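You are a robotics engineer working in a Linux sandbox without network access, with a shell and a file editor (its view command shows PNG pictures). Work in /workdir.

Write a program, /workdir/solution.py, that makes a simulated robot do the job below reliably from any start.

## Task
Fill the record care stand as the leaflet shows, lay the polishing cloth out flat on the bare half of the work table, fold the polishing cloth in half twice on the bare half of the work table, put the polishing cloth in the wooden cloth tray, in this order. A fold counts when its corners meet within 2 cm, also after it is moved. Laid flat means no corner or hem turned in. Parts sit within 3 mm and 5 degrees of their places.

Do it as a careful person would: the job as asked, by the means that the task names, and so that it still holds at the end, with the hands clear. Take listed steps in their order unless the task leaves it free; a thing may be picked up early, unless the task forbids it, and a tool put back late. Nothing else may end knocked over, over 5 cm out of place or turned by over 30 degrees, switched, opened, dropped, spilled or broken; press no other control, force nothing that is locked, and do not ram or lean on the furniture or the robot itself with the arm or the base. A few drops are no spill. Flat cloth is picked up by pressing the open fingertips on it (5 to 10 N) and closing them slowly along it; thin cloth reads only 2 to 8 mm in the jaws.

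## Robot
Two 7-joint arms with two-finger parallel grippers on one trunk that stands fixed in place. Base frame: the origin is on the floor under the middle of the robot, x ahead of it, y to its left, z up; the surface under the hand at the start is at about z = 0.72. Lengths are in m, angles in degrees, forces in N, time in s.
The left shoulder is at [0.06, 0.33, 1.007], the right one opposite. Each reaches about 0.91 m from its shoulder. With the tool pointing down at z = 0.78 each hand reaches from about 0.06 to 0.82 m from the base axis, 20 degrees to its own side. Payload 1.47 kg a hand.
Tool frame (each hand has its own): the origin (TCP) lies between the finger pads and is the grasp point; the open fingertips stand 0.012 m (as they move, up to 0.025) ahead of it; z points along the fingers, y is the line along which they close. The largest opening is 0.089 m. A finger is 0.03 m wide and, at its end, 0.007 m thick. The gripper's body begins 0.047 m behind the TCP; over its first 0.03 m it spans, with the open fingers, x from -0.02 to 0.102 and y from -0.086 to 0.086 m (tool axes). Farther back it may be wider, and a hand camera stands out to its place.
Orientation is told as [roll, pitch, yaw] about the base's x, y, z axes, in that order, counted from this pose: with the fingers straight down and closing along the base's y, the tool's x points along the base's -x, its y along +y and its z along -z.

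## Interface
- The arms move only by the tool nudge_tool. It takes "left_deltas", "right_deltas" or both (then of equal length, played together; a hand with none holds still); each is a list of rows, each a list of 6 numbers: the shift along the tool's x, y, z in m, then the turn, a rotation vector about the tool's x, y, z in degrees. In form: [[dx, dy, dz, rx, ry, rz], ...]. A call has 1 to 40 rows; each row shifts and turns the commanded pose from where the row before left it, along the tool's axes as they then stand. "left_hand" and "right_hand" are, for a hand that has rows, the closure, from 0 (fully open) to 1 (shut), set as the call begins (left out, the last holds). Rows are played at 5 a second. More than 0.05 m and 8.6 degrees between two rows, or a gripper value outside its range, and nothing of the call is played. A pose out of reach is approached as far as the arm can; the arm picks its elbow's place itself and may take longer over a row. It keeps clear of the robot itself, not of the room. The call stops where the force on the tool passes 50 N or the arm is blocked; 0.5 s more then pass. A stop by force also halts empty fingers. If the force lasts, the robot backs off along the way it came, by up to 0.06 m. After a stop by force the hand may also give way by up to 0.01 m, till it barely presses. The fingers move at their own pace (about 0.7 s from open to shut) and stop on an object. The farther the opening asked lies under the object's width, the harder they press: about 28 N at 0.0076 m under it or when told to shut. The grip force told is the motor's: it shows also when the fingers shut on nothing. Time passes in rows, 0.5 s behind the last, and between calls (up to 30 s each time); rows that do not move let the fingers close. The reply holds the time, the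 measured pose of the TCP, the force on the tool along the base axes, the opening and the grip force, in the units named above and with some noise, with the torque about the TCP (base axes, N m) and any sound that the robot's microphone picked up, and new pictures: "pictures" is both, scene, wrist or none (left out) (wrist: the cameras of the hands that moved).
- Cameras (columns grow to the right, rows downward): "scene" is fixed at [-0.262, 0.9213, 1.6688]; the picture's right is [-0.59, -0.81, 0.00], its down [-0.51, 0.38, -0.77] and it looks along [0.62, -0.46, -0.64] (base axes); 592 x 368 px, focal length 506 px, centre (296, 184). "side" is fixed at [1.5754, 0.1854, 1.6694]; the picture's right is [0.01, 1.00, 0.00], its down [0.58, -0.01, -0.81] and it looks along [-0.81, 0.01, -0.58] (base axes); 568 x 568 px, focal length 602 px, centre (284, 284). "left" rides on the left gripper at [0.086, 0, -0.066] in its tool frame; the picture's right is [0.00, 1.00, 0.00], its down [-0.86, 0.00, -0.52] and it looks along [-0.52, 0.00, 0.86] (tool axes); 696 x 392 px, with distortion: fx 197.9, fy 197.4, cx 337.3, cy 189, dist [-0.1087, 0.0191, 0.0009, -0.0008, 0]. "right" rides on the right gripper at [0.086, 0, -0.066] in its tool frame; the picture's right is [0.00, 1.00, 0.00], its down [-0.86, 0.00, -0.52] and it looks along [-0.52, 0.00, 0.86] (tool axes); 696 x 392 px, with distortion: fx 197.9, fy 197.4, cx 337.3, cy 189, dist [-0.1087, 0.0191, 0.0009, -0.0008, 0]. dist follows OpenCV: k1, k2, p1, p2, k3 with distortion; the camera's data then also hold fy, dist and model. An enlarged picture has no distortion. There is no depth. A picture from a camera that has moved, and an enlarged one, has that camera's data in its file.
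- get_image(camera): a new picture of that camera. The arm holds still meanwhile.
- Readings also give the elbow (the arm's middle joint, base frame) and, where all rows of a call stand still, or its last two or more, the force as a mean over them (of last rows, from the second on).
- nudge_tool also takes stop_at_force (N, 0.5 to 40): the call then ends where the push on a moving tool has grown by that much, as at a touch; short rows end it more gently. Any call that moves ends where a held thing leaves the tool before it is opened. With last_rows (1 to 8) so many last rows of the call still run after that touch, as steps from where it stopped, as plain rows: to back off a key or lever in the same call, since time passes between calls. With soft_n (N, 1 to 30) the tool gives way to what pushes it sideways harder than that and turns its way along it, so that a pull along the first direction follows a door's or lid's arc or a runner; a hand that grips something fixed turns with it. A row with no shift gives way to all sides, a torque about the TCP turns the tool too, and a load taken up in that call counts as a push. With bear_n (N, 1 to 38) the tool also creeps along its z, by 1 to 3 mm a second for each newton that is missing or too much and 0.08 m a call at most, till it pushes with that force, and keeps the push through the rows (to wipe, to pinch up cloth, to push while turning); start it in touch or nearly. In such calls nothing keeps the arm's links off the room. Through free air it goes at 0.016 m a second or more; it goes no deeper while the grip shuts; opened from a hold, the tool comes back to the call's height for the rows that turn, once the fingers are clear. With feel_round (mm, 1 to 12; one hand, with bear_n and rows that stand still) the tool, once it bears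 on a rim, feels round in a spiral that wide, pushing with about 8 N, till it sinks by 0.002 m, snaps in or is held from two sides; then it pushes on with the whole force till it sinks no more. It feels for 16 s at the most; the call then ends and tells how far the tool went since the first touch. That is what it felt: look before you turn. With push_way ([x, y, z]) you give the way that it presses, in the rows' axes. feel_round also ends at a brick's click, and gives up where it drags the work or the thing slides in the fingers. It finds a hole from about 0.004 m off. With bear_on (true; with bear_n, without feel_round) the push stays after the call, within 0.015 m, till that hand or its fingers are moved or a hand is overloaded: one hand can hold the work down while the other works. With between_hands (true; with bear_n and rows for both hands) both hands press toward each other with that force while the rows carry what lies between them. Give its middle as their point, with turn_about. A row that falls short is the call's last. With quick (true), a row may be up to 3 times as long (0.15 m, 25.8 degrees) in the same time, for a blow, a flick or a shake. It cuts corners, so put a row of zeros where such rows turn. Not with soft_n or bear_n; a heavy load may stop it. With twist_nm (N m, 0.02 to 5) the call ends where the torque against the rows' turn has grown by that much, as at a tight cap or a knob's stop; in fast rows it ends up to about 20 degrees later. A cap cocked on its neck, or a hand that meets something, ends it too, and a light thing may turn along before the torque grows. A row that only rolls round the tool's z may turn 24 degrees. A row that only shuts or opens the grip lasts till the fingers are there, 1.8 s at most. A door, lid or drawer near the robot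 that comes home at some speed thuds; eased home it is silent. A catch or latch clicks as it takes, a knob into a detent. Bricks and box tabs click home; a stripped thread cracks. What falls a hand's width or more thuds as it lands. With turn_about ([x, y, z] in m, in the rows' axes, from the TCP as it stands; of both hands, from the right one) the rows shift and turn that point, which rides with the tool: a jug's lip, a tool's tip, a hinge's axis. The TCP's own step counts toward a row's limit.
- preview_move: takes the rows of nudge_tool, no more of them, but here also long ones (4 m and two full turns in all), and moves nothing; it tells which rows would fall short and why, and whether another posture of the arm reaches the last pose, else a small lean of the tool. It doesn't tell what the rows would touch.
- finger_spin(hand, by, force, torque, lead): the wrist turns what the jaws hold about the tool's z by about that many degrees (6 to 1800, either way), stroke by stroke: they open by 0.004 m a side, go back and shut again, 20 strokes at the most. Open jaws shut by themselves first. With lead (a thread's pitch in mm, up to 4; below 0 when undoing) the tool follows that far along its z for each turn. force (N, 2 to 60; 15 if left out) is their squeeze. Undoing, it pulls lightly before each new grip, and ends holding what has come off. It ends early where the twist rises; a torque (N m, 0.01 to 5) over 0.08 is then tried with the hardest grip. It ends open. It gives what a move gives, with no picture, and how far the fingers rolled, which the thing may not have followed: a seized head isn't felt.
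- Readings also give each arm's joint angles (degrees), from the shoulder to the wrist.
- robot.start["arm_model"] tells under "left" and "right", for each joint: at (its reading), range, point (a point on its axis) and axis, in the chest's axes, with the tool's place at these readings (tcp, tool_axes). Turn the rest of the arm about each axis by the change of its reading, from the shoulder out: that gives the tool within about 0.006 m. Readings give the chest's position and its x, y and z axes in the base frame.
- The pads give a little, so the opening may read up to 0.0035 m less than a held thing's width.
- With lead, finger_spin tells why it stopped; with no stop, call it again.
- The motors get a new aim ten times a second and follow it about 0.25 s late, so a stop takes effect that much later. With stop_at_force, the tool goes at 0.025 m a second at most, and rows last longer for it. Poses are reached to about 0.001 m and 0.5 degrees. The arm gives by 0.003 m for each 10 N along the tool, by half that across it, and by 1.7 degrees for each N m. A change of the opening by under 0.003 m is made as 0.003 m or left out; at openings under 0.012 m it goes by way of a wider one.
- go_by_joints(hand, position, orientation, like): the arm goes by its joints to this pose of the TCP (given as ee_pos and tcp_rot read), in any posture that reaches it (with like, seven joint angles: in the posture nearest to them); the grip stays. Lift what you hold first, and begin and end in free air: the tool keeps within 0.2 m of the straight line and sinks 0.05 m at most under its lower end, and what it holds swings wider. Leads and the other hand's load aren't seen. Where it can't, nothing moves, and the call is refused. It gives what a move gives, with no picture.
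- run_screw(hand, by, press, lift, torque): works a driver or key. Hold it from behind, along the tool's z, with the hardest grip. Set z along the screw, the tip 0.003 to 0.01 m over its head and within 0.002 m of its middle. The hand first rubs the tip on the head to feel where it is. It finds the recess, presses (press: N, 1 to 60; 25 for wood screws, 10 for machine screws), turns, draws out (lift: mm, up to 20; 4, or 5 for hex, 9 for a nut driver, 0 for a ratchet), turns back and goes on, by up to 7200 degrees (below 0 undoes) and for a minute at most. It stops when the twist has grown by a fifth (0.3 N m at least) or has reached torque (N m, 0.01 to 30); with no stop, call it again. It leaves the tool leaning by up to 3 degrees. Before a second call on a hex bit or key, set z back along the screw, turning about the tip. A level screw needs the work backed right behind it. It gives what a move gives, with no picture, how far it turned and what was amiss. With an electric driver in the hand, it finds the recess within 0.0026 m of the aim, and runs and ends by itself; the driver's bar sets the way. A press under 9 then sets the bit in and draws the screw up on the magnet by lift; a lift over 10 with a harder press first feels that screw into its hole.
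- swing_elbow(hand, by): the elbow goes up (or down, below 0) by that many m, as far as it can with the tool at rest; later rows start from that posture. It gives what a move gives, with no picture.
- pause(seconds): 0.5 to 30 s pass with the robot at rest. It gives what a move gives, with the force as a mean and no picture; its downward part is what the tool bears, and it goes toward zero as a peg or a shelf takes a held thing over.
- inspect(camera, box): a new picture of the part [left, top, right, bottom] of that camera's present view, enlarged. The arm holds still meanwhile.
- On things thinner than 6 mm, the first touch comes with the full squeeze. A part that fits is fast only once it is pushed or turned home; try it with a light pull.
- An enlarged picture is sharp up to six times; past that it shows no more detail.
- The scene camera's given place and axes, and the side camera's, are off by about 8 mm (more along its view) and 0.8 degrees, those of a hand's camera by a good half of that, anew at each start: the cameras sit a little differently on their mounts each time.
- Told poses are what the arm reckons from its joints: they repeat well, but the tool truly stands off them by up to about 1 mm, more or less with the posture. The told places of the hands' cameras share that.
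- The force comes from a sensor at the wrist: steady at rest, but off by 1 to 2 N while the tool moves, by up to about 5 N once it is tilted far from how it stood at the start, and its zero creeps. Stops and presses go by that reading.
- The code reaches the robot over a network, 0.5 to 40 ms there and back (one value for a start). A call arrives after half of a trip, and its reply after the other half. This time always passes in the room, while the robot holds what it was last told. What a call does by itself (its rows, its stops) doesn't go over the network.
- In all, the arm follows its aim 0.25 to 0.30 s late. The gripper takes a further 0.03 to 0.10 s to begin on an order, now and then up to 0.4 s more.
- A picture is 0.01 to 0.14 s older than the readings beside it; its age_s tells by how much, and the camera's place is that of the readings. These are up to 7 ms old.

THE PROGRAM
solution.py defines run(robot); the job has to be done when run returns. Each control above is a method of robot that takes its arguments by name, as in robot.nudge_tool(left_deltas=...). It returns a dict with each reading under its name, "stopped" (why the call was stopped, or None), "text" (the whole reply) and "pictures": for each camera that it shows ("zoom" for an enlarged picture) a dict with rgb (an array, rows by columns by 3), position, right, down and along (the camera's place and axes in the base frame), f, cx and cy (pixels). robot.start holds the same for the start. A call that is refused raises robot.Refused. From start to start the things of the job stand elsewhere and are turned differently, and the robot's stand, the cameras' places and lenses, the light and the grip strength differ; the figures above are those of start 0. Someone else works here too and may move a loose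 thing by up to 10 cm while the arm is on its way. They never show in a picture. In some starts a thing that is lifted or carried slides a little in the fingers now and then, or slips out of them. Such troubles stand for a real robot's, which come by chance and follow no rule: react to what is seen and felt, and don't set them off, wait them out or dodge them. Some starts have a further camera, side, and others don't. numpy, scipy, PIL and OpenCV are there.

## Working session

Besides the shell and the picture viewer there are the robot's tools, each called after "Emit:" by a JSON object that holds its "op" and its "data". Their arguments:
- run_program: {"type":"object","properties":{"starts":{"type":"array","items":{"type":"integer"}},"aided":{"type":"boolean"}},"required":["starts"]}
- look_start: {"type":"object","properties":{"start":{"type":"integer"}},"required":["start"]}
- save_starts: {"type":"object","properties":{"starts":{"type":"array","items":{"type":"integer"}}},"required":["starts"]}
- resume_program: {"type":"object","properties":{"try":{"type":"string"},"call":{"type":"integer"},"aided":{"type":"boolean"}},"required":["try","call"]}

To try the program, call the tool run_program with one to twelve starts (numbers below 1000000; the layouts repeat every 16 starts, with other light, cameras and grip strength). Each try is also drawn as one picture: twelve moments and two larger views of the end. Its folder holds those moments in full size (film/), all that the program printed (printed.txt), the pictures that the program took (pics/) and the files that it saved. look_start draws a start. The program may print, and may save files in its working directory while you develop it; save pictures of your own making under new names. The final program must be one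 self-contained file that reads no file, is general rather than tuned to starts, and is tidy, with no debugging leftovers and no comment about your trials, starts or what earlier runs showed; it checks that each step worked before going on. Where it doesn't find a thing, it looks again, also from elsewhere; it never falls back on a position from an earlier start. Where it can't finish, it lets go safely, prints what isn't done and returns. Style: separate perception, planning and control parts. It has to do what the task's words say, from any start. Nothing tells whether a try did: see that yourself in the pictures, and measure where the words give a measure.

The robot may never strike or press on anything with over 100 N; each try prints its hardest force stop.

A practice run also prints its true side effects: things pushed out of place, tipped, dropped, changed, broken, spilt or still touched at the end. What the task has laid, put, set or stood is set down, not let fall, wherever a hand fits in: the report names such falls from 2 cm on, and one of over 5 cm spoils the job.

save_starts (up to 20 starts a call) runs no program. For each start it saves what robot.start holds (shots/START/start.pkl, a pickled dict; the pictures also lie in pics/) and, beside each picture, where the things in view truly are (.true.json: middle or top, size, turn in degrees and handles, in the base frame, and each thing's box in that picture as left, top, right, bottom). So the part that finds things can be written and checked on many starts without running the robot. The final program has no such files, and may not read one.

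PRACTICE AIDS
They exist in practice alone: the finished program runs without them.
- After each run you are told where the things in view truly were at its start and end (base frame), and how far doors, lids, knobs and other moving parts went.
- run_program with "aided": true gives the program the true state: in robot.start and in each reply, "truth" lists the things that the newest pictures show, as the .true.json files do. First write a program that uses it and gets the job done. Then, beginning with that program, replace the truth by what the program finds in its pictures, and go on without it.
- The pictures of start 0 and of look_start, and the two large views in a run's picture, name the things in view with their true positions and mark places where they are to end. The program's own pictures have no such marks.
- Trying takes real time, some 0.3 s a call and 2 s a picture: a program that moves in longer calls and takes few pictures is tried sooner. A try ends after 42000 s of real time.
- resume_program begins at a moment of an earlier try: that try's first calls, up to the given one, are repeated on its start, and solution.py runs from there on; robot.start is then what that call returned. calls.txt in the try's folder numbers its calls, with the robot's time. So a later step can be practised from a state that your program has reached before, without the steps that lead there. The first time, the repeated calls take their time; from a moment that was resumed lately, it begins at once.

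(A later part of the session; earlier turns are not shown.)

```bash
cd /workdir; cat src/d_cloth.py
```

```text
# ======================================================================================
# Perception: the table's edge, the tray and the cloth
# ======================================================================================

def find_table_edge(view, board):
    """A frame on the table's near edge beside the board, with its x into the table, or None."""
    plan = Plan(Pose(at_height(board.world([-0.15, -0.3, 0]), TABLE_Z), board.axes), 0.3, 0.002)
    wood = plan.of(view, 2 * view.tones[..., 0] - view.tones[..., 2])
    known = ndimage.binary_erosion(plan.known(view), iterations=3)
    rise = known * ndimage.gaussian_filter(wood, (1, 2), order=(1, 0))
    rows, columns = np.arange(len(rise)), np.flatnonzero(known.sum(axis=0) > 60)[::3]
    if len(columns) < 30:
        return None
    slopes = np.arange(-0.3, 0.301, 0.01)
    lines = np.round(rows[:, None, None] + slopes[:, None] * (columns - len(rise) // 2)).astype(int)
    merits = np.percentile(rise[np.clip(lines, 0, len(rise) - 1), columns], 40, axis=-1)
    if merits.max() < 0.03:
        return None
    near = np.clip(lines[np.unravel_index(merits.argmax(), merits.shape)] + np.arange(-2, 3)[:, None], 0, len(rise) - 1)
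    weights = np.maximum(rise[near, columns], 0) ** 2
    points = plan.cells[near, columns]
    slope, offset = np.polyfit(points[..., 1].ravel(), points[..., 0].ravel(), 1, w=np.sqrt(weights).ravel())
    return plan.frame.carrying(Pose([offset, 0, 0], about_up(-np.degrees(np.arctan(slope)))))


def fit_tray(view, guess):
    """The tray as the view shows it near a guess, or None."""
    guesses = [Body(TRAY, guess.at, guess.axes @ about_up(turn)) for turn in range(-5, 6)]
    return locate([view], guesses, 0.014, (), 0.35)


def find_tray(view, edge):
    """The tray, as a dark square on the table, or None."""
    plan = Plan(edge.carrying(Pose([0.42, -0.25, 0.012])), 0.5, 0.005)
    redness = view.tones[..., 0] - 1.5 * view.tones[..., 1]
    pose = find_pattern(view, redness, plan, lambda deep, wide, _: (deep < 0.113) & (wide < 0.113))
    return pose and fit_tray(view, pose)


def yellowness(view):
    """How yellow each pixel is, in a measure by which wood and all greys are alike."""
    red, green, blue = np.moveaxis(np.log(cv2.GaussianBlur(view.rgb, (0, 0), 1.0) + 4.0), -1, 0)
    return (green - blue) + 2 * (green - red)


class Outline:
    """What all the views show as covered by the cloth, about some middle and at its height, in the bench's frame."""

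    def __init__(self, views, bench, middle):
        self.middle = at_height(middle, 0)
        self.plan = Plan(bench.carrying(Pose(middle)), 0.42, 0.0012)
        seen, bare, self.least_tint = False, False, np.inf
        for view in views:
            tint, known = self.plan.of(view, yellowness(view)), self.plan.known(view)
            if known.any():
                self.least_tint = np.percentile(tint[known], 25) + 0.22
                seen, bare = seen | known, bare | (known & (tint < self.least_tint))
        covered = np.broadcast_to(seen & ~bare, self.plan.cells.shape[:2]).astype(np.uint8)
        covered = cv2.morphologyEx(covered, cv2.MORPH_CLOSE, np.ones((3, 3), np.uint8))
        contours = cv2.findContours(covered, cv2.RETR_EXTERNAL, cv2.CHAIN_APPROX_NONE)[0]
        contour = max(contours, key=cv2.contourArea, default=np.zeros((1, 1, 2), np.int32))
        inside = cv2.drawContours(np.zeros_like(covered), [contour], 0, 1, cv2.FILLED)
        self.area = float(inside.sum()) * self.plan.step ** 2
        self.centre = self.middle + (self.plan.cells[inside > 0].mean(axis=0) if self.area else 0)
        self.gaps = self.plan.step * (cv2.distanceTransform(1 - inside, cv2.DIST_L2, 5) - cv2.distanceTransform(inside, cv2.DIST_L2, 5))
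        self.points = self.evenly_spaced(self.middle + self.plan.cells[contour[:, 0, 1], contour[:, 0, 0]])
        ahead = np.roll(self.points, -5, axis=0) - np.roll(self.points, 5, axis=0)
        self.normals = unit(np.cross(ahead, UP))
        if ((self.points - self.centre) * self.normals).sum() < 0:
            self.points, self.normals = self.points[::-1], -self.normals[::-1]

    @staticmethod
    def evenly_spaced(points):
        """Points 1 mm apart along a closed line."""
        points = ndimage.gaussian_filter1d(points, 1.0, axis=0, mode="wrap")
        lengths = np.r_[0, np.cumsum(np.linalg.norm(np.diff(points, axis=0), axis=1))]
        return np.c_[tuple(np.interp(np.arange(0, lengths[-1] + 1e-4, 0.001), lengths, values) for values in points.T)]

    def gap(self, points):
        """How far each point lies outside the outline; below zero inside it."""
        cells = (np.atleast_2d(points) - self.middle - self.plan.cells[0, 0]) / self.plan.step
        return ndimage.map_coordinates(self.gaps, cells[:, :2].T, order=1, mode="nearest")

    def disagreement(self, view, margin=0.015):
        """The area that a later view shows as covered in a band outside the outline, or as bare well inside it."""
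        covered = self.plan.of(view, yellowness(view)) > self.least_tint
        wrong = self.plan.known(view) & np.where(covered, np.abs(self.gaps - 2 * margin) < margin, self.gaps < -margin)
        return float(ndimage.binary_opening(wrong, iterations=3).sum()) * self.plan.step ** 2

    def later_length(self, view, line):
        """How long a later view shows the cloth to be along the x of a frame in the base frame."""
        plan = Plan(line.shifted(UP * 0.004), 0.2, 0.001)
        covered = plan.known(view) & (plan.of(view, yellowness(view)) > self.least_tint)
        places = plan.cells[covered[:, np.abs(plan.cells[0, :, 1]) < 0.008].mean(axis=1) > 0.5, 0, 0]
        return float(np.ptp(places)) if len(places) else 0.0

    def spikes(self, arm=25):
        """The outline's outward corners, the sharpest first: each as its place, the way inward and its angle."""
        before, after = (unit(np.roll(self.points, shift, axis=0) - self.points) for shift in (arm, -arm))
        angles = np.degrees(np.arctan2(np.cross(after, before)[:, 2], (after * before).sum(axis=1))) % 360
        sharpest = np.flatnonzero((angles == ndimage.minimum_filter1d(angles, 2 * arm + 1, mode="wrap")) & (angles < 140))
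        return [(self.points[k], unit(before[k] + after[k]), angles[k]) for k in sharpest[np.argsort(angles[sharpest])]]

    def corners(self, arm=70, tip=20):
        """The outline's square corners that have straight sides, each as a frame with x and y along those sides."""
        found = []
        for point, _, _ in self.spikes():
            run = np.roll(self.points, -np.linalg.norm(self.points - point, axis=1).argmin(), axis=0)
            after, before = run[tip:arm], run[-arm:-tip]
            if len(run) < 4 * arm:
                break
            axes = about_up(heading(unit(after[-1] - after[0]) + np.cross(unit(before[0] - before[-1]), UP)))
            across = [(before @ axes)[:, 0], (after @ axes)[:, 1]]
            corner = Pose(axes @ [across[0].mean(), across[1].mean(), 0], axes)
            if max(map(np.ptp, across)) < 0.008 and apart(corner.at, point) < 0.02:
                found.append(corner)
        return found


def fit_oblong(outline, size, facing=0.0):
    """The pose of an oblong of this size (along its x and y) that has as much of the outline on its sides as can be.
    Its x lies within 45 degrees of the heading facing."""
    half, best, most = np.array(size) / 2, None, -np.inf
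    places = np.arange(-0.1, 0.1001, 0.002)[:, None]
    for yaw in facing + np.arange(-45, 45, 1.5):
        axes = about_up(yaw)
        points, normals = (outline.points[::4] - outline.centre) @ axes, outline.normals[::4] @ axes
        shift, merit = np.zeros(3), 0.0
        for k in (0, 1):
            facing = np.where(np.abs(normals[:, k]) > 0.96, np.sign(normals[:, k]), np.nan)
            merits = (np.abs(points[:, k] - places - facing * half[k]) < 0.004).sum(axis=1)
            merits = merits - 0.5 * (np.abs(points[:, k] - places) > half[k] + 0.008).sum(axis=1)
            shift[k], merit = places[merits.argmax(), 0], merit + merits.max()
        if merit > most:
            best, most = Pose(outline.centre + axes @ shift, axes), merit

    def residuals(change):
        pose = best.carrying(Pose([*change[:2], 0], about_up(change[2])))
        misses = np.abs(pose.local(outline.points)[:, :2]) - half
        return misses.max(axis=1), np.ones(len(misses))

    for scale in (0.003, 0.002):
        change = solve(lambda change: (residuals(change)[0] / scale, residuals(change)[1]), np.array([0.005, 0.005, 2.0]), 1.0)
        best = best.carrying(Pose([*change[:2], 0], about_up(change[2])))
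    return best
```

```bash
cd /workdir && cat al.py pick.py sq.py fl.py e2.py xq.py xp.py dbg.py; ls runs | tail -15; ls runs/086_start1
```

```text
import glob,cv2,numpy as np,sys
# al.py RUN scale cols [pattern] -> all s*.png of the run
run,k,cols=sys.argv[1],float(sys.argv[2]),int(sys.argv[3]); pat=sys.argv[4:] or ['']; ims=[]
for d in sorted(glob.glob(f'runs/{run}_start*'),key=lambda d:int(d.split('start')[1])):
  for f in sorted(glob.glob(d+'/s[0-9]*.png')):
    if not any(p in f.split('/')[-1] for p in pat): continue
    i=cv2.imread(f); i=cv2.resize(i,(int(461*k),int((351 if 'state' in f or 'kite' in f else 300)*k)),interpolation=cv2.INTER_AREA)
    i=np.vstack([i,np.zeros((int(351*k)-len(i),i.shape[1],3),np.uint8)]); cv2.putText(i,d.split('start')[1]+f.split('/')[-1][:-4],(3,12),0,.4,(255,255,255),1); ims.append(i)
ims+=[0*ims[0]]*(-len(ims)%cols)
cv2.imwrite('v/a.png',np.vstack([np.hstack(ims[i:i+cols]) for i in range(0,len(ims),cols)]))
import glob,cv2,numpy as np,sys
# pick.py RUN scale cols start:call ... -> v/a.png
run,k,cols=sys.argv[1],float(sys.argv[2]),int(sys.argv[3]); ims=[]
for a in sys.argv[4:]:
    s,cs=a.split(':')
    for c in cs.split(','):
        for f in sorted(glob.glob(f'runs/{run}_start{s}/s{c}_*.png')):
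            i=cv2.imread(f); i=cv2.resize(i,(int(461*k),int(351*k)),interpolation=cv2.INTER_AREA); cv2.putText(i,s+f.split('/')[-1][:-4],(3,12),0,.4,(255,255,255),1); ims.append(i)
ims+=[0*ims[0]]*(-len(ims)%cols)
cv2.imwrite('v/a.png',np.vstack([np.hstack(ims[i:i+cols]) for i in range(0,len(ims),cols)]))
import sys,glob,re
# sq.py RUN -> one line per run: sequence of steps with true open fraction
for d in sorted(glob.glob('runs/'+sys.argv[1]+'*')):
    L=open(d+'/log.txt').read().split('\n'); out=[]; on=False; n=0; seen=False
    for l in L:
        m=re.search(r' #(\d+)',l)
        if m: n=int(m.group(1))
        if 'NOTE' in l: seen=True; f='f0'
        if 'SEEN' in l: on=True; seen=True; f=re.search(r'SEEN (f\d)',l).group(1)
        if not on: continue
        if 'TRUE' in l and seen:
            seen=False; o=float(re.search(r'open ([\d.]+)',l).group(1)); out.append('[%d:%d%s]'%(n,round(o*100),'' if f=='f0' else ' '+f+' m'+re.search(r'MEET (\d+)',l).group(1)))
        m=re.search(r' > (\w+)',l)
        if m: out.append({'draw_out':'out','take_by':'out','spread_by':'spr','lay_by_near_hem':'NEAR','lay_by_far_hem':'FAR','comb_near_hem':'comb','press_corner':'prs','pull_in':'pull','fold_first':'F1','fold_second':'F2'}.get(m.group(1),m.group(1)))
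        if 'SETBACK' in l: out.append('!'+('nothing' if "don't hold" in l else 'slip' if 'left the tool' in l else 'short' if 'short' in l else l.split(None,4)[-1][:28]))
        if 'done real' in l: out.append(l.split('done')[1])
    print(d[5:],' '.join(out))
import sys,glob,re
# fl.py RUN pattern n -> the n log lines before each setback matching pattern
def short(l):
    l=re.sub(r"\[\s*([-\d.]+)\s+([-\d.]+)\s+([-\d.]+)\s*\] \[\s*([-\d.]+)\s+([-\d.]+)\s+([-\d.]+)\s*\]",lambda m:'(%.0f,%.0f,%.0f|%.0f)'%(float(m[1]),float(m[2]),float(m[3])-720,float(m[6])),l)
    l=re.sub(r"F\[\s*([-\d.]+)\s+([-\d.]+)\s+([-\d.]+)\s*\]",lambda m:'F%.0f,%.0f,%.0f'%tuple(float(x) for x in m.groups()),l)
    return l.replace('nudge ','n').replace("_hand'",'').replace("'bear_n'",'b').replace("'",'').replace('gap ','')[:int(sys.argv[4]) if len(sys.argv)>4 else 150]
for d in sorted(glob.glob('runs/'+sys.argv[1]+'*')):
    L=open(d+'/log.txt').read().split('\n'); last=-9
    for i,l in enumerate(L):
        if re.search(sys.argv[2],l) and i-last>2:
            last=i; print('--',d[14:],l[:50]); [print('   ',short(x)) for x in L[i-int(sys.argv[3]):i] if 'GAPS' not in x]
CAP = 300
if START in (1, 3, 5, 25, 30, 32): SPREADING["right"] = 120
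_tns0 = ClothWork.take_next_step
def _capped(self):
    if self.rig.readings['time'] > CAP + (0, 30, 50)[self.folds]: self.report(self.find_cloth()); raise Unfinished('dev time cap')
    return _tns0(self)
ClothWork.take_next_step = _capped
def run(robot):
    rig = Rig(robot); b = dev_bench(rig, True); c = ClothWork(rig, b)
    try: c.finish(); log('FINISHED')
    except Unfinished as e: log('UNFINISHED', e)
    tc()
# ---- cloth experiment helpers (dev only) ----
def dev_bench(rig, fresh=True):
    f = '/workdir/cache/bench%d.pkl' % START
    if fresh:
        rig.move({"right": [RESTING['right']]})
        rig.take_posture("left", *PARKED["left"])
        sw = StandWork(rig); sw.search = lambda *a: True; sw.find_stand()
        b = Bench(rig, sw.board); b.survey()
        _pk.dump((b.board.at, b.board.axes, b.frame.at, b.frame.axes, b.tray.at, b.tray.axes, b.width, rig.cameras['left'].mount, rig.cameras['left'].gains), open(f, 'wb'))
        t = _TRUTH.get('wooden cloth tray') or _TRUTH.get('tray')
        log('bench', (b.frame.at - b.board.at) * 1000, round(heading(b.frame.axes[:, 0]), 2), 'w %.3f' % b.width, 'tray', t and ((b.tray.at - (t.get('top') or t['centre'])) * 1000, b.tray.yaw - t['yaw'] - 90))
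    else:
        d = _pk.load(open(f, 'rb')); b = Bench(rig, Body(BOARD, d[0], d[1])); b.frame = Pose(d[2], d[3]); b.tray = Body(TRAY, d[4], d[5]); b.width = d[6]
        rig.cameras['left'].mount, rig.cameras['left'].gains = d[7:9]
    _BENCH[0] = b
    return b
_BENCH = [None]
_sv = Bench.survey
def _sv2(b):
    _sv(b); _BENCH[0] = b; rig = b.rig
    _pk.dump((b.board.at, b.board.axes, b.frame.at, b.frame.axes, b.tray.at, b.tray.axes, b.width, rig.cameras['left'].mount, rig.cameras['left'].gains), open('/workdir/cache/bench%d.pkl' % START, 'wb'))
    log('  bench', b.frame.at * 1000, round(heading(b.frame.axes[:, 0]), 2), 'w %.3f' % b.width)
Bench.survey = _sv2
def tc():
    c = _TRUTH.get('polishing cloth')
    if not c: return None
    k = _BENCH[0].frame.local(np.array(c['own_corners']))
    log('  TRUE', (k * 1000).round().astype(int).tolist(), 'open', c['lies_open'], 'top %.0f' % (c['top_z'] * 1000 - 720), 'sides', (np.linalg.norm(k - np.roll(k, 1, 0), axis=1) * 1000).round(), 'MEET %.0f' % (1000 * np.linalg.norm(k[:, None] - k, axis=2).max()))
    return k
def planpic(view, o, name, polys=(), dots=()):
    im = o.plan.of(view, view.rgb)[..., ::-1].astype(np.uint8)[::-1, ::-1].copy(); n = len(im) - 1
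    U = lambda p: tuple(n - int(round(x)) for x in ((np.asarray(p) - o.middle - o.plan.cells[0, 0]) / o.plan.step)[1::-1])
    for p in o.points[::4]: cv2.circle(im, U(p), 0, (255, 0, 255), -1)
    for poly in polys: cv2.polylines(im, [np.array([U(p) for p in poly])], True, (0, 0, 255), 1)
    for p in dots: cv2.drawMarker(im, U(p), (255, 255, 0), cv2.MARKER_CROSS, 9)
    k = tc()
    for i, p in enumerate([] if k is None else k): cv2.circle(im, U(p), 3, (255, 0, 0), 1); cv2.putText(im, str(i), (U(p)[0] + 4, U(p)[1] - 4), 0, .45, (255, 0, 0), 1)
    cv2.imwrite('s%03d_%s.png' % (_N[0], name), im[170:-180, 120:-120])
_VIEW = [None]
_oi = Outline.__init__
def _oi2(self, views, *a, **k): _oi(self, views, *a, **k); self.view = views[0]
Outline.__init__ = _oi2
def _report(self, o):
    size = SIZES[self.folds]; sq = fit_oblong(o, size, self.crease if self.folds else 0)
    cs = sq.world(CORNERS * [*size, 0] / 2); sg = side_gaps(o, sq, size) * 1000
    extra = ('faults', faults(o, sq) * 1000, 'hems', [int(bool(open_hem(o, e))) for e in (180, 0)]) if not self.folds else ('excess', -(np.median(sg[:2], axis=1) + np.median(sg[2:], axis=1)))
    log('  SEEN f%d area %.2f' % (self.folds, o.area / CLOTH_SIDE ** 2), sq.at[:2] * 1000, '%.1f' % heading(sq.axes[:, 0]), 'sides', sg.min(1).round(), sg.max(1).round(), 'corners', (o.gap(cs) * 1000).round(), *extra)
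    planpic(o.view, o, 'state', [cs])
_dis = Outline.disagreement
def _dis2(self, view, *a):
    r = _dis(self, view, *a); log('  DISAGREE %.1f cm2' % (r * 1e4)); return r
Outline.disagreement = _dis2
ClothWork.report = _report
def _note(self, o, g):
    h = open_hem(o, 180); log('  NOTE area %.2f' % (o.area / CLOTH_SIDE ** 2), 'hem', h and round(h[1] * 1000), 'grip', g and (g.at[:2] * 1000, round(heading(g.axes[:, 0]))))
    planpic(o.view, o, 'kite', [g.world([[-.023, 0, 0], [.023, 0, 0]])] if g else [])
ClothWork.note = _note

def state(c, size, name, height=0.004):
    o = c.observe(height=height); f = fit_oblong(o, size); sg = side_gaps(o, f, size) * 1000
    log('  SEEN', name, 'area %.2f' % (o.area / CLOTH_SIDE ** 2), f.at[:2] * 1000, '%.1f' % heading(f.axes[:, 0]), 'sides', sg.min(1), sg.max(1))
    planpic(o.view, o, name, [f.world(CORNERS * [*size, 0] / 2)]); k = _BENCH[0].frame.local(np.array(_TRUTH['polishing cloth']['own_corners'])); log('  MEET %.0f' % (1000 * np.linalg.norm(k[:, None] - k, axis=2).max())); return f
def peek(rig, name):
    b = _BENCH[0]; snap(rig, 'side' if 'side' in rig.lenses else 'scene', b.frame.world([[x, y, z] for x in (0.05, 0.3) for y in ((-0.13, 0.13) if name == 'hang' else (-0.45, -0.05)) for z in (0, .17 if name == 'hang' else .05)]), name)
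    tc()
def _peek(self, name, v=0):
    log('  GAPS', name, [(round(self.rig.gap(s) * 1000, 1), round(self.rig.grip(s))) for s in BOTH], 'LEN %.0f' % (v * 1000) if v else '')
    if name in ('pinched', 'taken'): jaws(self.rig, name, ['left' if name == 'pinched' else 'right'])
    if name in ('top', 'stretched'): snap(self.rig, 'side' if 'side' in self.rig.lenses else 'scene', self.bench.frame.world([[x, y, z] for x in (0.05, 0.2) for y in (-0.2, 0.2) for z in (0, .42)]), name); tc()
ClothWork.peek = _peek
def jaws(rig, name, sides=BOTH):
    for s in sides: snap(rig, s, rig.pose(s).world([[x, y, z] for x in (0, 0.03) for y in (-0.05, 0.05) for z in (-0.015, 0.07)]), name + '_' + s)
    tc()
def zoomat(rig, cam, p, half, name):
    b = _BENCH[0]; snap(rig, cam, b.frame.world(np.array(p) + half * np.array([[x, y, z] for x in (-1, 1) for y in (-1, 1) for z in (0, .5)])), name)
def closeup(rig, side, p, yaw, name, half=0.035, back=0.12, h=0.12):
    b = _BENCH[0]; eye = b.frame.world(np.array(p) - back * about_up(yaw)[:, 0] + UP * h); ax = tool_axes(0, -25, heading(b.frame.axes[:, 0]) + yaw)
    b.travel({side: within_reach(side, Pose(eye - ax @ HAND_CAMERA.at, ax))}, 0.06, {side: 0.0}); zoomat(rig, side, p, half, name)
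# ---- experiment helpers (dev only) ----
import os as _os, pickle as _pk, re as _re
START = int(_re.search(r'start(\d+)', _os.getcwd()).group(1))
_init = Rig.__init__
def _init2(self, robot):
    f = '/workdir/cache/lens%d.pkl' % START
    if 'scene' in robot.start.get('pictures', {}) and 'left' in robot.start['pictures']:
        _pk.dump(robot.start['pictures'], open(f, 'wb'))
    else:
        robot.start['pictures'] = _pk.load(open(f, 'rb')) if _os.path.exists(f) else _pk.load(open('/workdir/shots/%d/start.pkl' % START, 'rb'))['pictures']
    _init(self, robot)
    _RIG[0] = self
    t = robot.start.get('truth')
    if t: _TRUTH.update({x['name']: x for x in (t['things'] if isinstance(t, dict) else t)})
Rig.__init__ = _init2
def true_corners():
    c = _TRUTH['polishing cloth']; k = np.array(c['own_corners'])
    0 and log('  TRUE corners', (k * 1000).round().astype(int).tolist(), 'open', c['lies_open'], 'top', c['top_z'], 'sides', np.linalg.norm(k - np.roll(k, 1, 0), axis=1) * 1000)
    return k
def snap(rig, cam, pts, name):
    v = rig.look(cam, pts); im = v.rgb[..., ::-1].astype(np.uint8).copy()
    if 'polishing cloth' in _TRUTH:
        for i, u in enumerate(v.project(true_corners())):
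            u = tuple(int(x) for x in np.clip(u, -999, 9999)); cv2.circle(im, u, 3, (0, 0, 255), 1); cv2.putText(im, str(i), (u[0] + 4, u[1] - 4), 0, .4, (255, 0, 0), 1)
    cv2.imwrite('s%03d_%s.png' % (_N[0], name), im); return v
def P(x, y, z, roll=0, pitch=0, yaw=0): return Pose([x, y, z], tool_axes(roll, pitch, yaw))
def overhead(rig, c, name, side='left', h=0.36, half=0.19):
    c = at_height(c, TABLE_Z); goal = look_pose(side, c + [-0.12, 0, h], c, 40); now = rig.pose(side)
    up = Pose(at_height(now.at, max(now.at[2], 0.9)), now.axes)
    rig.move({side: [up, *between(side, up, goal)]}); return snap(rig, side, around(c, half), name)
def xpose(s, x, y, z, pitch=0, yaw=90):
    return within_reach(s, Pose([x, y, max(z, 0.745)], turned([0, np.radians(pitch), 0]) @ tool_axes(0, 0, yaw * SIDES[s])))
def pinch(rig, goals, gap=0.055, bear=7):
    S = list(goals)
    up = {s: Pose(at_height(rig.pose(s).at, max(rig.pose(s).at[2], 0.82)), rig.pose(s).axes) for s in S}
    rig.move({s: [up[s], Pose(at_height(g.at, 0.82), g.axes), Pose(at_height(g.at, 0.76), g.axes)] for s, g in goals.items()}, gaps=dict.fromkeys(S, gap), rest=0)
    rig.move({s: [Pose(at_height(g.at, 0.7425), g.axes)] for s, g in goals.items()}, 0.05, rest=1)
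    rig.hold(S, 2, bear_n=bear); rig.hold(S, 2, 0.0, bear_n=bear)
    if max(rig.gap(s) for s in S) > 0.003: rig.hold(S, 2, 0.0, bear_n=3)
def park_right(rig): 
    now = rig.pose('right'); rig.move({'right': [Pose(at_height(now.at, max(now.at[2], 0.85)), now.axes), P(0.42, -0.25, 0.95, yaw=-70)]})
def touch(rig, goals, gap=0.02, bear=5):
    S = list(goals)
    up = {s: Pose(at_height(rig.pose(s).at, max(rig.pose(s).at[2], 0.80)), rig.pose(s).axes) for s in S}
    rig.move({s: [up[s], Pose(at_height(g.at, 0.80), g.axes), Pose(at_height(g.at, 0.765), g.axes)] for s, g in goals.items()}, gaps=dict.fromkeys(S, gap), rest=0)
    rig.move({s: [Pose(at_height(g.at, 0.7212 + fingertip_reach(gap)), g.axes)] for s, g in goals.items()}, 0.05, rest=1)
    rig.hold(S, 2, bear_n=bear)
def shift(rig, sides, d, speed=0.06, **k):
    return rig.move({s: [rig.pose(s).shifted(np.array(d))] for s in sides}, speed, **k)
def sidepose(s, q, theta=42, psi=0):
    axes = turned([np.radians(-SIDES[s] * theta), 0, 0]) @ tool_axes(0, 0, -SIDES[s] * psi)
    return Pose(np.array(q) - 0.024 * axes[:, 2], axes)
def side_posture(rig, s, pose):
    rpy = Rotation.from_matrix(pose.axes @ FINGERS_DOWN).as_euler('xyz', degrees=True)
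    rig.call('go_by_joints', hand=s, position=[float(x) for x in pose.at], orientation=[float(x) for x in rpy], like=[0, 5, 0, 135, 50, 60, 130])
    log(rig.readings[s + '_joint angles'])
def flat_axes(s, el, az, roll):
    k = SIDES[s]; return about_up(k * (90 - az)) @ turned([np.radians(-k * (90 - el)), 0, 0]) @ tool_axes(0, 0, 180 + k * roll)
def flatpose(s, q, el, az, roll, gap=0.0):
    """q: middle of the lower pad's tip line"""
    axes = flat_axes(s, el, az, roll); n = SIDES[s] * axes[:, 1]
    return Pose(np.array(q) + n * gap / 2 - fingertip_reach(gap) * axes[:, 2], axes)
def posture(rig, s, pose, like):
    rpy = Rotation.from_matrix(pose.axes @ FINGERS_DOWN).as_euler('xyz', degrees=True)
    rig.call('go_by_joints', hand=s, position=[float(x) for x in pose.at], orientation=[float(x) for x in rpy], like=like)
    log(rig.readings[s + '_joint angles'])
RUN = int(_re.search(r'runs/(\d+)', _os.getcwd()).group(1))


# ---- development logging (not part of the final file) ----
import time as _time, pickle as _pickle, traceback as _tb
np.set_printoptions(precision=1, suppress=True, linewidth=200)
_T0 = _time.time(); _LOG = []; _N = [0]; _RIG = [None]; _TRUTH = {}; _LAST = ['']
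def log(*a):
    with open('log.txt', 'a') as f: print('%5.1f' % (_RIG[0].readings['time'] if _RIG[0] else 0), *a, file=f)
def _draw(view, bs, name):
    im = view.rgb[..., ::-1].astype(np.uint8).copy()
    for b in bs:
        m = EdgeMatches(view, b, [o for o in bs if o is not b], 0.001)
        for u, w in zip(view.project(b.world(m.points)), m.weights): cv2.circle(im, tuple(int(x) for x in np.round(u)), 1, (0, 255, 0) if w > .3 else (255, 0, 255), -1)
    cv2.imwrite('d%03d_%s.png' % (_N[0], name), im)
_call = Rig.call
def _logged(self, control, **a):
    if __import__('os').path.exists('/workdir/STOPFILE') or __import__('os').path.exists('STOPFILE'): raise RuntimeError('stopped by hand')
    _RIG[0] = self; r = _call(self, control, **a); _N[0] += 1
    t = r.get('truth')
    if t: _TRUTH.update({x['name']: x for x in (t['things'] if isinstance(t, dict) else t)})
    if control == 'inspect':
        _pickle.dump((r['pictures']['zoom'], a['camera'], self.cameras[a['camera']].mount, self.cameras[a['camera']].gains, {s: (self.pose(s).at, self.pose(s).axes, self.gap(s)) for s in SIDES}, dict(_TRUTH)), open('v%03d.pkl' % _N[0], 'wb'))
        log('#%d look' % _N[0], a['camera'])
    else:
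        sides = [s for s in SIDES if s + '_deltas' in a or a.get('hand') == s]
        log('#%d' % _N[0], control[:5], len(a.get('left_deltas') or a.get('right_deltas') or []), {k: (round(v, 2) if isinstance(v, float) else v) for k, v in a.items() if 'deltas' not in k and k != 'push_way'} or '',
            *['%s %s %s gap %.1f g%.0f F%s' % (s[0], self.pose(s).at * 1000, np.array(self.readings[s + '_tcp_rot']), self.gap(s) * 1000, self.readings[s + '_grip_force'], self.force(s)) for s in sides], ('STOP ' + r['stopped'][:60]) if r.get('stopped') else '')
        _LAST[0] = r.get('text', '')
        if 'feel_round' in a or 'sound' in r and r['sound']: log('   ', r['text'][:300].replace('\n', ' '), r.get('sound'))
    return r
Rig.call = _logged
_move = Rig.move
def _moved(self, *a, **k):
    r = _move(self, *a, **k)
    if r and 'fell short' in r: log('   SHORT', _LAST[0][:260].replace('\n', ' '), self.readings['left_joint angles'], self.readings['right_joint angles'])
    return r
Rig.move = _moved
def _wrap(cls, name, after=None):
    f = getattr(cls, name)
    def g(self, *a, **k):
        name in ('recheck', 'search') or log('>', name, *[x.name for x in a if isinstance(x, Part)])
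        try: r = f(self, *a, **k)
        except Setback as e: log('< SETBACK', name, e); raise
        if after: after(self, r, *a)
        return r
    setattr(cls, name, g)
def _err(name, body):
    t = _TRUTH.get(name)
    return (body.middle - t['centre']) * 1000 if t else None
def _after_stand(self, r):
    log('mount', self.rig.cameras['left'].mount * 1000, 'stand', _err('record care stand', self.stand), round(self.stand.yaw, 2))
_wrap(StandWork, 'find_stand', _after_stand)
for _n in ('find_part', 'pick', 'insert', 'put_in', 'back_off'): _wrap(StandWork, _n)
_wrap(StandWork, 'recheck', lambda self, r, part, body, *a: log('  recheck', None if r is None else ((r.at - body.at) * 1000, _err(part.name, r))))
_wrap(StandWork, 'search', lambda self, r, parts, views: log('  search', [p.name.split()[-1] + ':' + ('seated' if p in self.seated else str(_err(p.name, self.loose[p])) if p in self.loose else 'LOST') for p in parts]))
_ns = StandWork.note_slide
def _note_slide(self, view):
    load = self.load; was = load.as_seen; e = self.seat(load.part).put(self.rig.pose(self.side).carrying(was)); seen, merit = self.seen_in_hand(view, e, self.things())
    _ns(self, view)
    log('  slide', 'TAKEN' if load.as_seen is not was else '', (seen.at - was.at) * 1000, was.turn_to(seen), 'ev0 %.2f unmoved %.2f fit %.2f' % (load.merit, evidence(view, e, self.things()), merit), 'stand ev %.2f' % evidence(view, fit(self.stand, view, [e, *self.other_parts()]), [e, *self.other_parts()]))
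StandWork.note_slide = _note_slide
for _n in ('loosen', 'press_crease', 'take_by', 'lay_out', 'spread_by', 'lay_by_near_hem', 'comb_out', 'pull_in', 'smooth', 'fold_first', 'fold_second', 'shift', 'put_away'):
    if hasattr(ClothWork, _n): _wrap(ClothWork, _n)
_run = run
def run(robot):
    try: _run(robot)
    except Exception: log(_tb.format_exc()); print(_tb.format_exc()[-200:])
    log('done real %.0f' % (_time.time() - _T0))
085_start4
085_start5
085_start7
086_start1
086_start13
086_start18
086_start25
086_start27
086_start29
086_start3
086_start30
086_start32
086_start4
086_start5
086_start7
calls.txt
film
film.png
log.txt
pics
printed.txt
s017_state.png
s039_top.png
s042_kite.png
s058_stretched.png
s063_kite.png
s079_stretched.png
s084_kite.png
s104_stretched.png
s109_kite.png
s113_state.png
s133_state.png
s154_top.png
s157_kite.png
s173_stretched.png
s178_kite.png
s187_state.png
solution.py
v004.pkl
v005.pkl
v007.pkl
v009.pkl
v011.pkl
v013.pkl
v015.pkl
v017.pkl
v019.pkl
v021.pkl
v039.pkl
v042.pkl
v058.pkl
v063.pkl
v079.pkl
v084.pkl
v104.pkl
v109.pkl
v113.pkl
v115.pkl
v117.pkl
v133.pkl
v135.pkl
v137.pkl
v154.pkl
v157.pkl
v173.pkl
v178.pkl
v187.pkl
```

```bash
cd /workdir && python sq.py 086; python sq.py 083; python pick.py 086 0.8 4 25:017,03?,04?,05?,06?,07?,08?,09?,1??,2?? && ls runs/086_start25/*.png
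```

```text
086_start1 [17:21] out [42:26] spr [63:39] spr [84:47] spr [109:47] [113:48] out !nothing [133:47] out [157:35] spr [178:71] spr !short [187:71]  real 3274
086_start13 [17:21] out [44:32] spr [68:48] spr [94:62] spr [115:30] [119:31] out [145:52] spr [169:83] [173:83]  real 2991
086_start18 [17:21] out [42:44] spr [66:59] spr [91:41] spr [114:24] [118:26] out [141:45] spr [165:45] [169:45]  real 3198
086_start25 [17:21] out [36:40] spr [54:80] [58:81] NEAR [88:98] comb_out [104:86] comb_out [121:68] out [143:33] spr [169:35] [173:37]  real 2875
086_start27 [17:21] out [43:35] spr [68:53] spr [92:65] spr [115:25] [119:26] out [142:43] spr [161:76] spr [182:38] [186:40]  real 3839
086_start29 [17:21] out [36:40] spr [61:35] spr [82:54] spr [103:29] [107:29] out [133:50] spr [156:59] spr [177:41] [181:42]  real 3243
086_start3 [17:21] out !nothing [38:22] out !nothing [63:25] out [82:36] spr [102:42] spr [127:44] spr [154:28] [158:33] out !nothing [181:33]  real 2818
086_start30 [17:21] out !nothing [38:22] out !nothing [65:23] out [87:23] lay_out !short [96:18] out [123:29] spr [149:33] spr [173:32] spr [194:22] [198:22]  real 3389
086_start32 [17:21] out [39:43] spr [60:81] [64:82] NEAR [94:100] F1 [114:51 f1 m321] shift [122:52 f1 m320] F2 [152:26 f2 m20] shift [161:26 f2 m18] put_away [177:26 f2 m10]  real 2463
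086_start4 [17:21] out [39:23] out [63:26] spr [91:55] spr !nothing [113:56] out !nothing [139:56] out [163:33] spr [182:64] spr [213:30]  real 3318
086_start5 [17:21] out [36:37] spr [59:41] spr [81:60] spr [106:32] [110:34] out [136:55] spr [163:58] spr [187:77] spr [208:54] [212:59]  real 3761
086_start7 [17:21] out [39:45] spr [63:55] [67:56] NEAR [99:97] smooth [120:100] F1 [139:51 f1 m318] shift [147:51 f1 m318] F2 [180:24 f2 m34] shift [189:25 f2 m34] put_away [205:26 f2 m18]  real 2958
083_start1 [18:21] out [34:40] spr !nothing [51:24] out [69:25] spr [89:31] [94:31] out [114:36] spr [132:49] spr [150:48] spr [168:36] [173:37] out [194:35] spr [212:41] spr !short [219:43]  real 4937
083_start13 [18:21] out [34:42] spr [50:53] spr !slip [59:52] out [79:39] spr [97:48] spr [114:54] spr [130:35] [135:38] out [155:31] spr [174:63] [179:63] NEAR [210:98] pull [220:98]  real 4338
083_start18 [18:21] out [35:40] spr [53:47] spr !nothing [71:46] out [88:30] spr [104:57] spr [123:71] spr [139:60] [144:64] out [165:37] spr [181:38] spr [197:64] spr [214:45] [219:48]  real 4961
083_start25 [18:21] out [35:36] spr [53:57] [58:57] NEAR [89:96] pull [99:96] smooth [120:100] F1 [140:51 f1 m317] shift [149:51 f1 m313] F2 [180:30 f2 m107] pull [190:31] out [211:23]  real 3919
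083_start29 [18:21] out [34:37] spr [52:72] [57:72] NEAR [88:98] F1 [107:52 f1 m317] shift [116:50 f1 m314] F2 [146:31 f2 m115] pull [156:31] out [174:31] spr [190:68] spr !stopped in row 22 (left hand [206:34]  real 4021
083_start3 [18:21] out [37:34] spr [56:84] [61:85] NEAR [93:100] F1 [114:52 f1 m316] shift [123:52 f1 m314] F2 [153:27 f2 m23] out [175:21]  real 3416
083_start30 [18:21] out [35:42] spr [53:79] [58:80] NEAR [90:99] F1 [109:50 f1 m318] shift [118:49 f1 m316] F2 [148:27 f2 m26] out [169:18]  real 3316
083_start32 [18:21] out [35:34] spr [51:70] [56:70] NEAR [88:97] pull [97:95] smooth [117:100] F1 [136:50 f1 m312] shift [145:51 f1 m309] F2 [179:26 f2 m11] shift [189:26 f2 m11] put_away [206:26 f2 m11]  real 3698
runs/086_start25/film.png
runs/086_start25/s017_state.png
runs/086_start25/s033_top.png
runs/086_start25/s036_kite.png
runs/086_start25/s049_stretched.png
runs/086_start25/s054_kite.png
runs/086_start25/s058_state.png
runs/086_start25/s088_state.png
runs/086_start25/s104_state.png
runs/086_start25/s121_state.png
runs/086_start25/s140_top.png
runs/086_start25/s143_kite.png
runs/086_start25/s164_stretched.png
runs/086_start25/s169_kite.png
runs/086_start25/s173_state.png
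```

View /workdir/v/a.png

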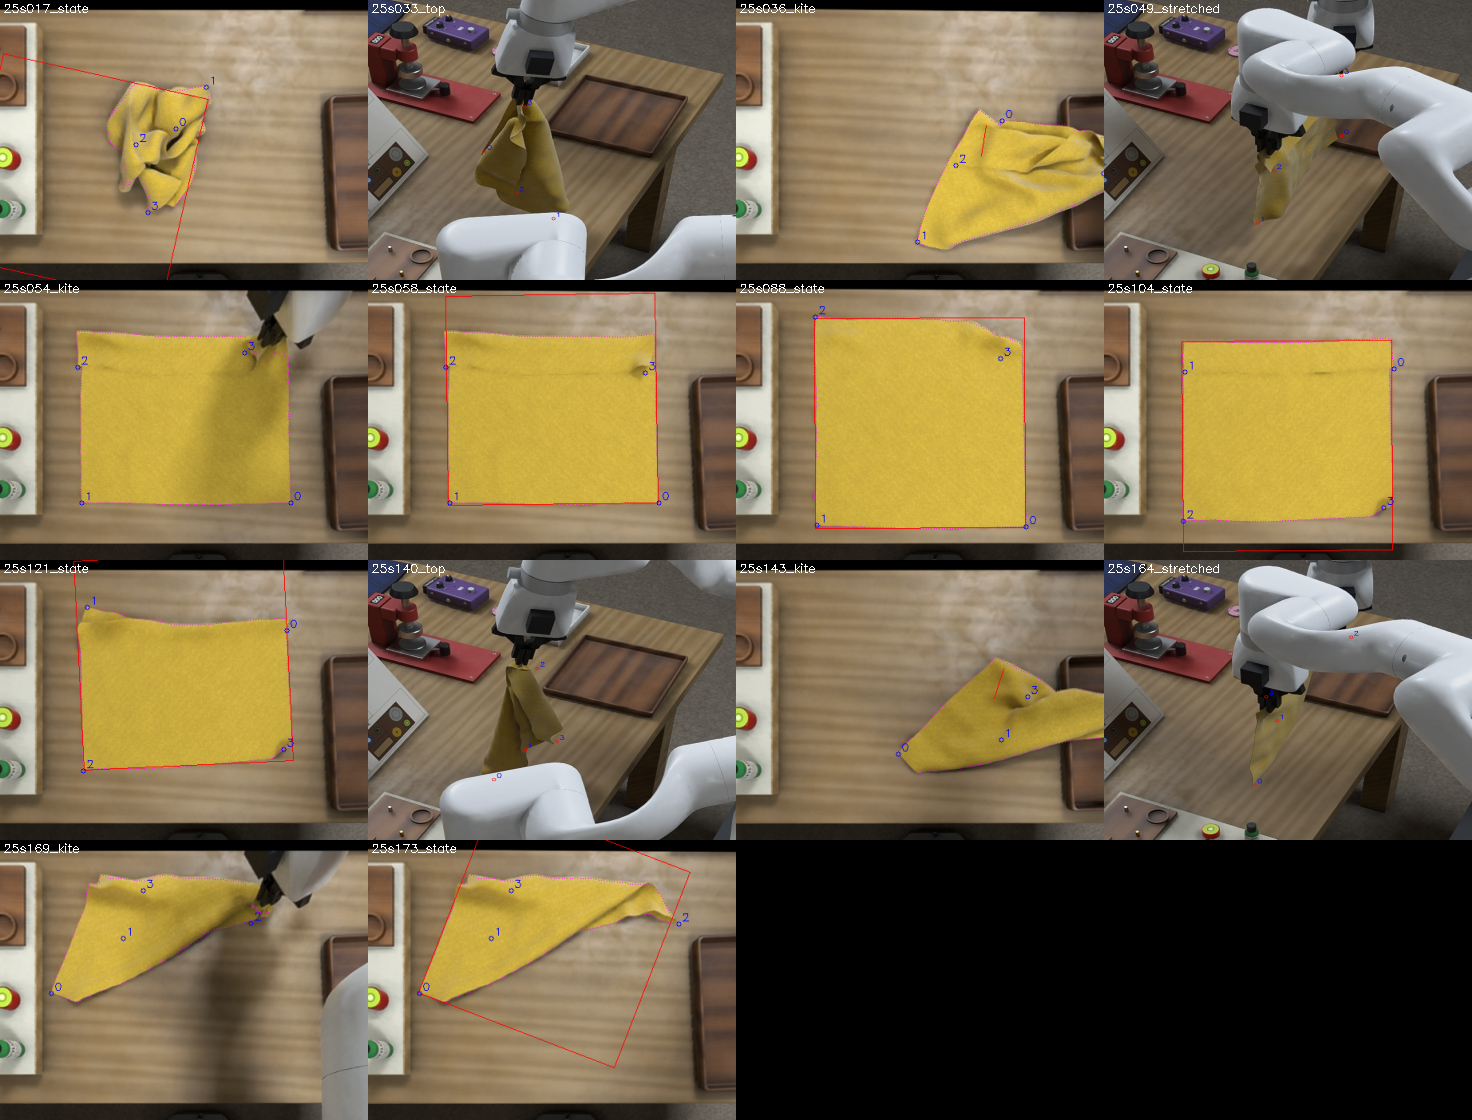

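```bash
cd /workdir && python pick.py 086 0.62 6 1:017,039,042,063,084,109 13:017,04[1-4],068,094,115 18:017,03[89],042,066,091,114 27:017,04[0-3],068,092,115 29:017,033,036,061,082,103 5:017,033,036,059,081,106 && python - <<'E'
import cv2; print(cv2.imread('/workdir/v/a.png').shape)
E
```

```text
(1302, 1710, 3)
```

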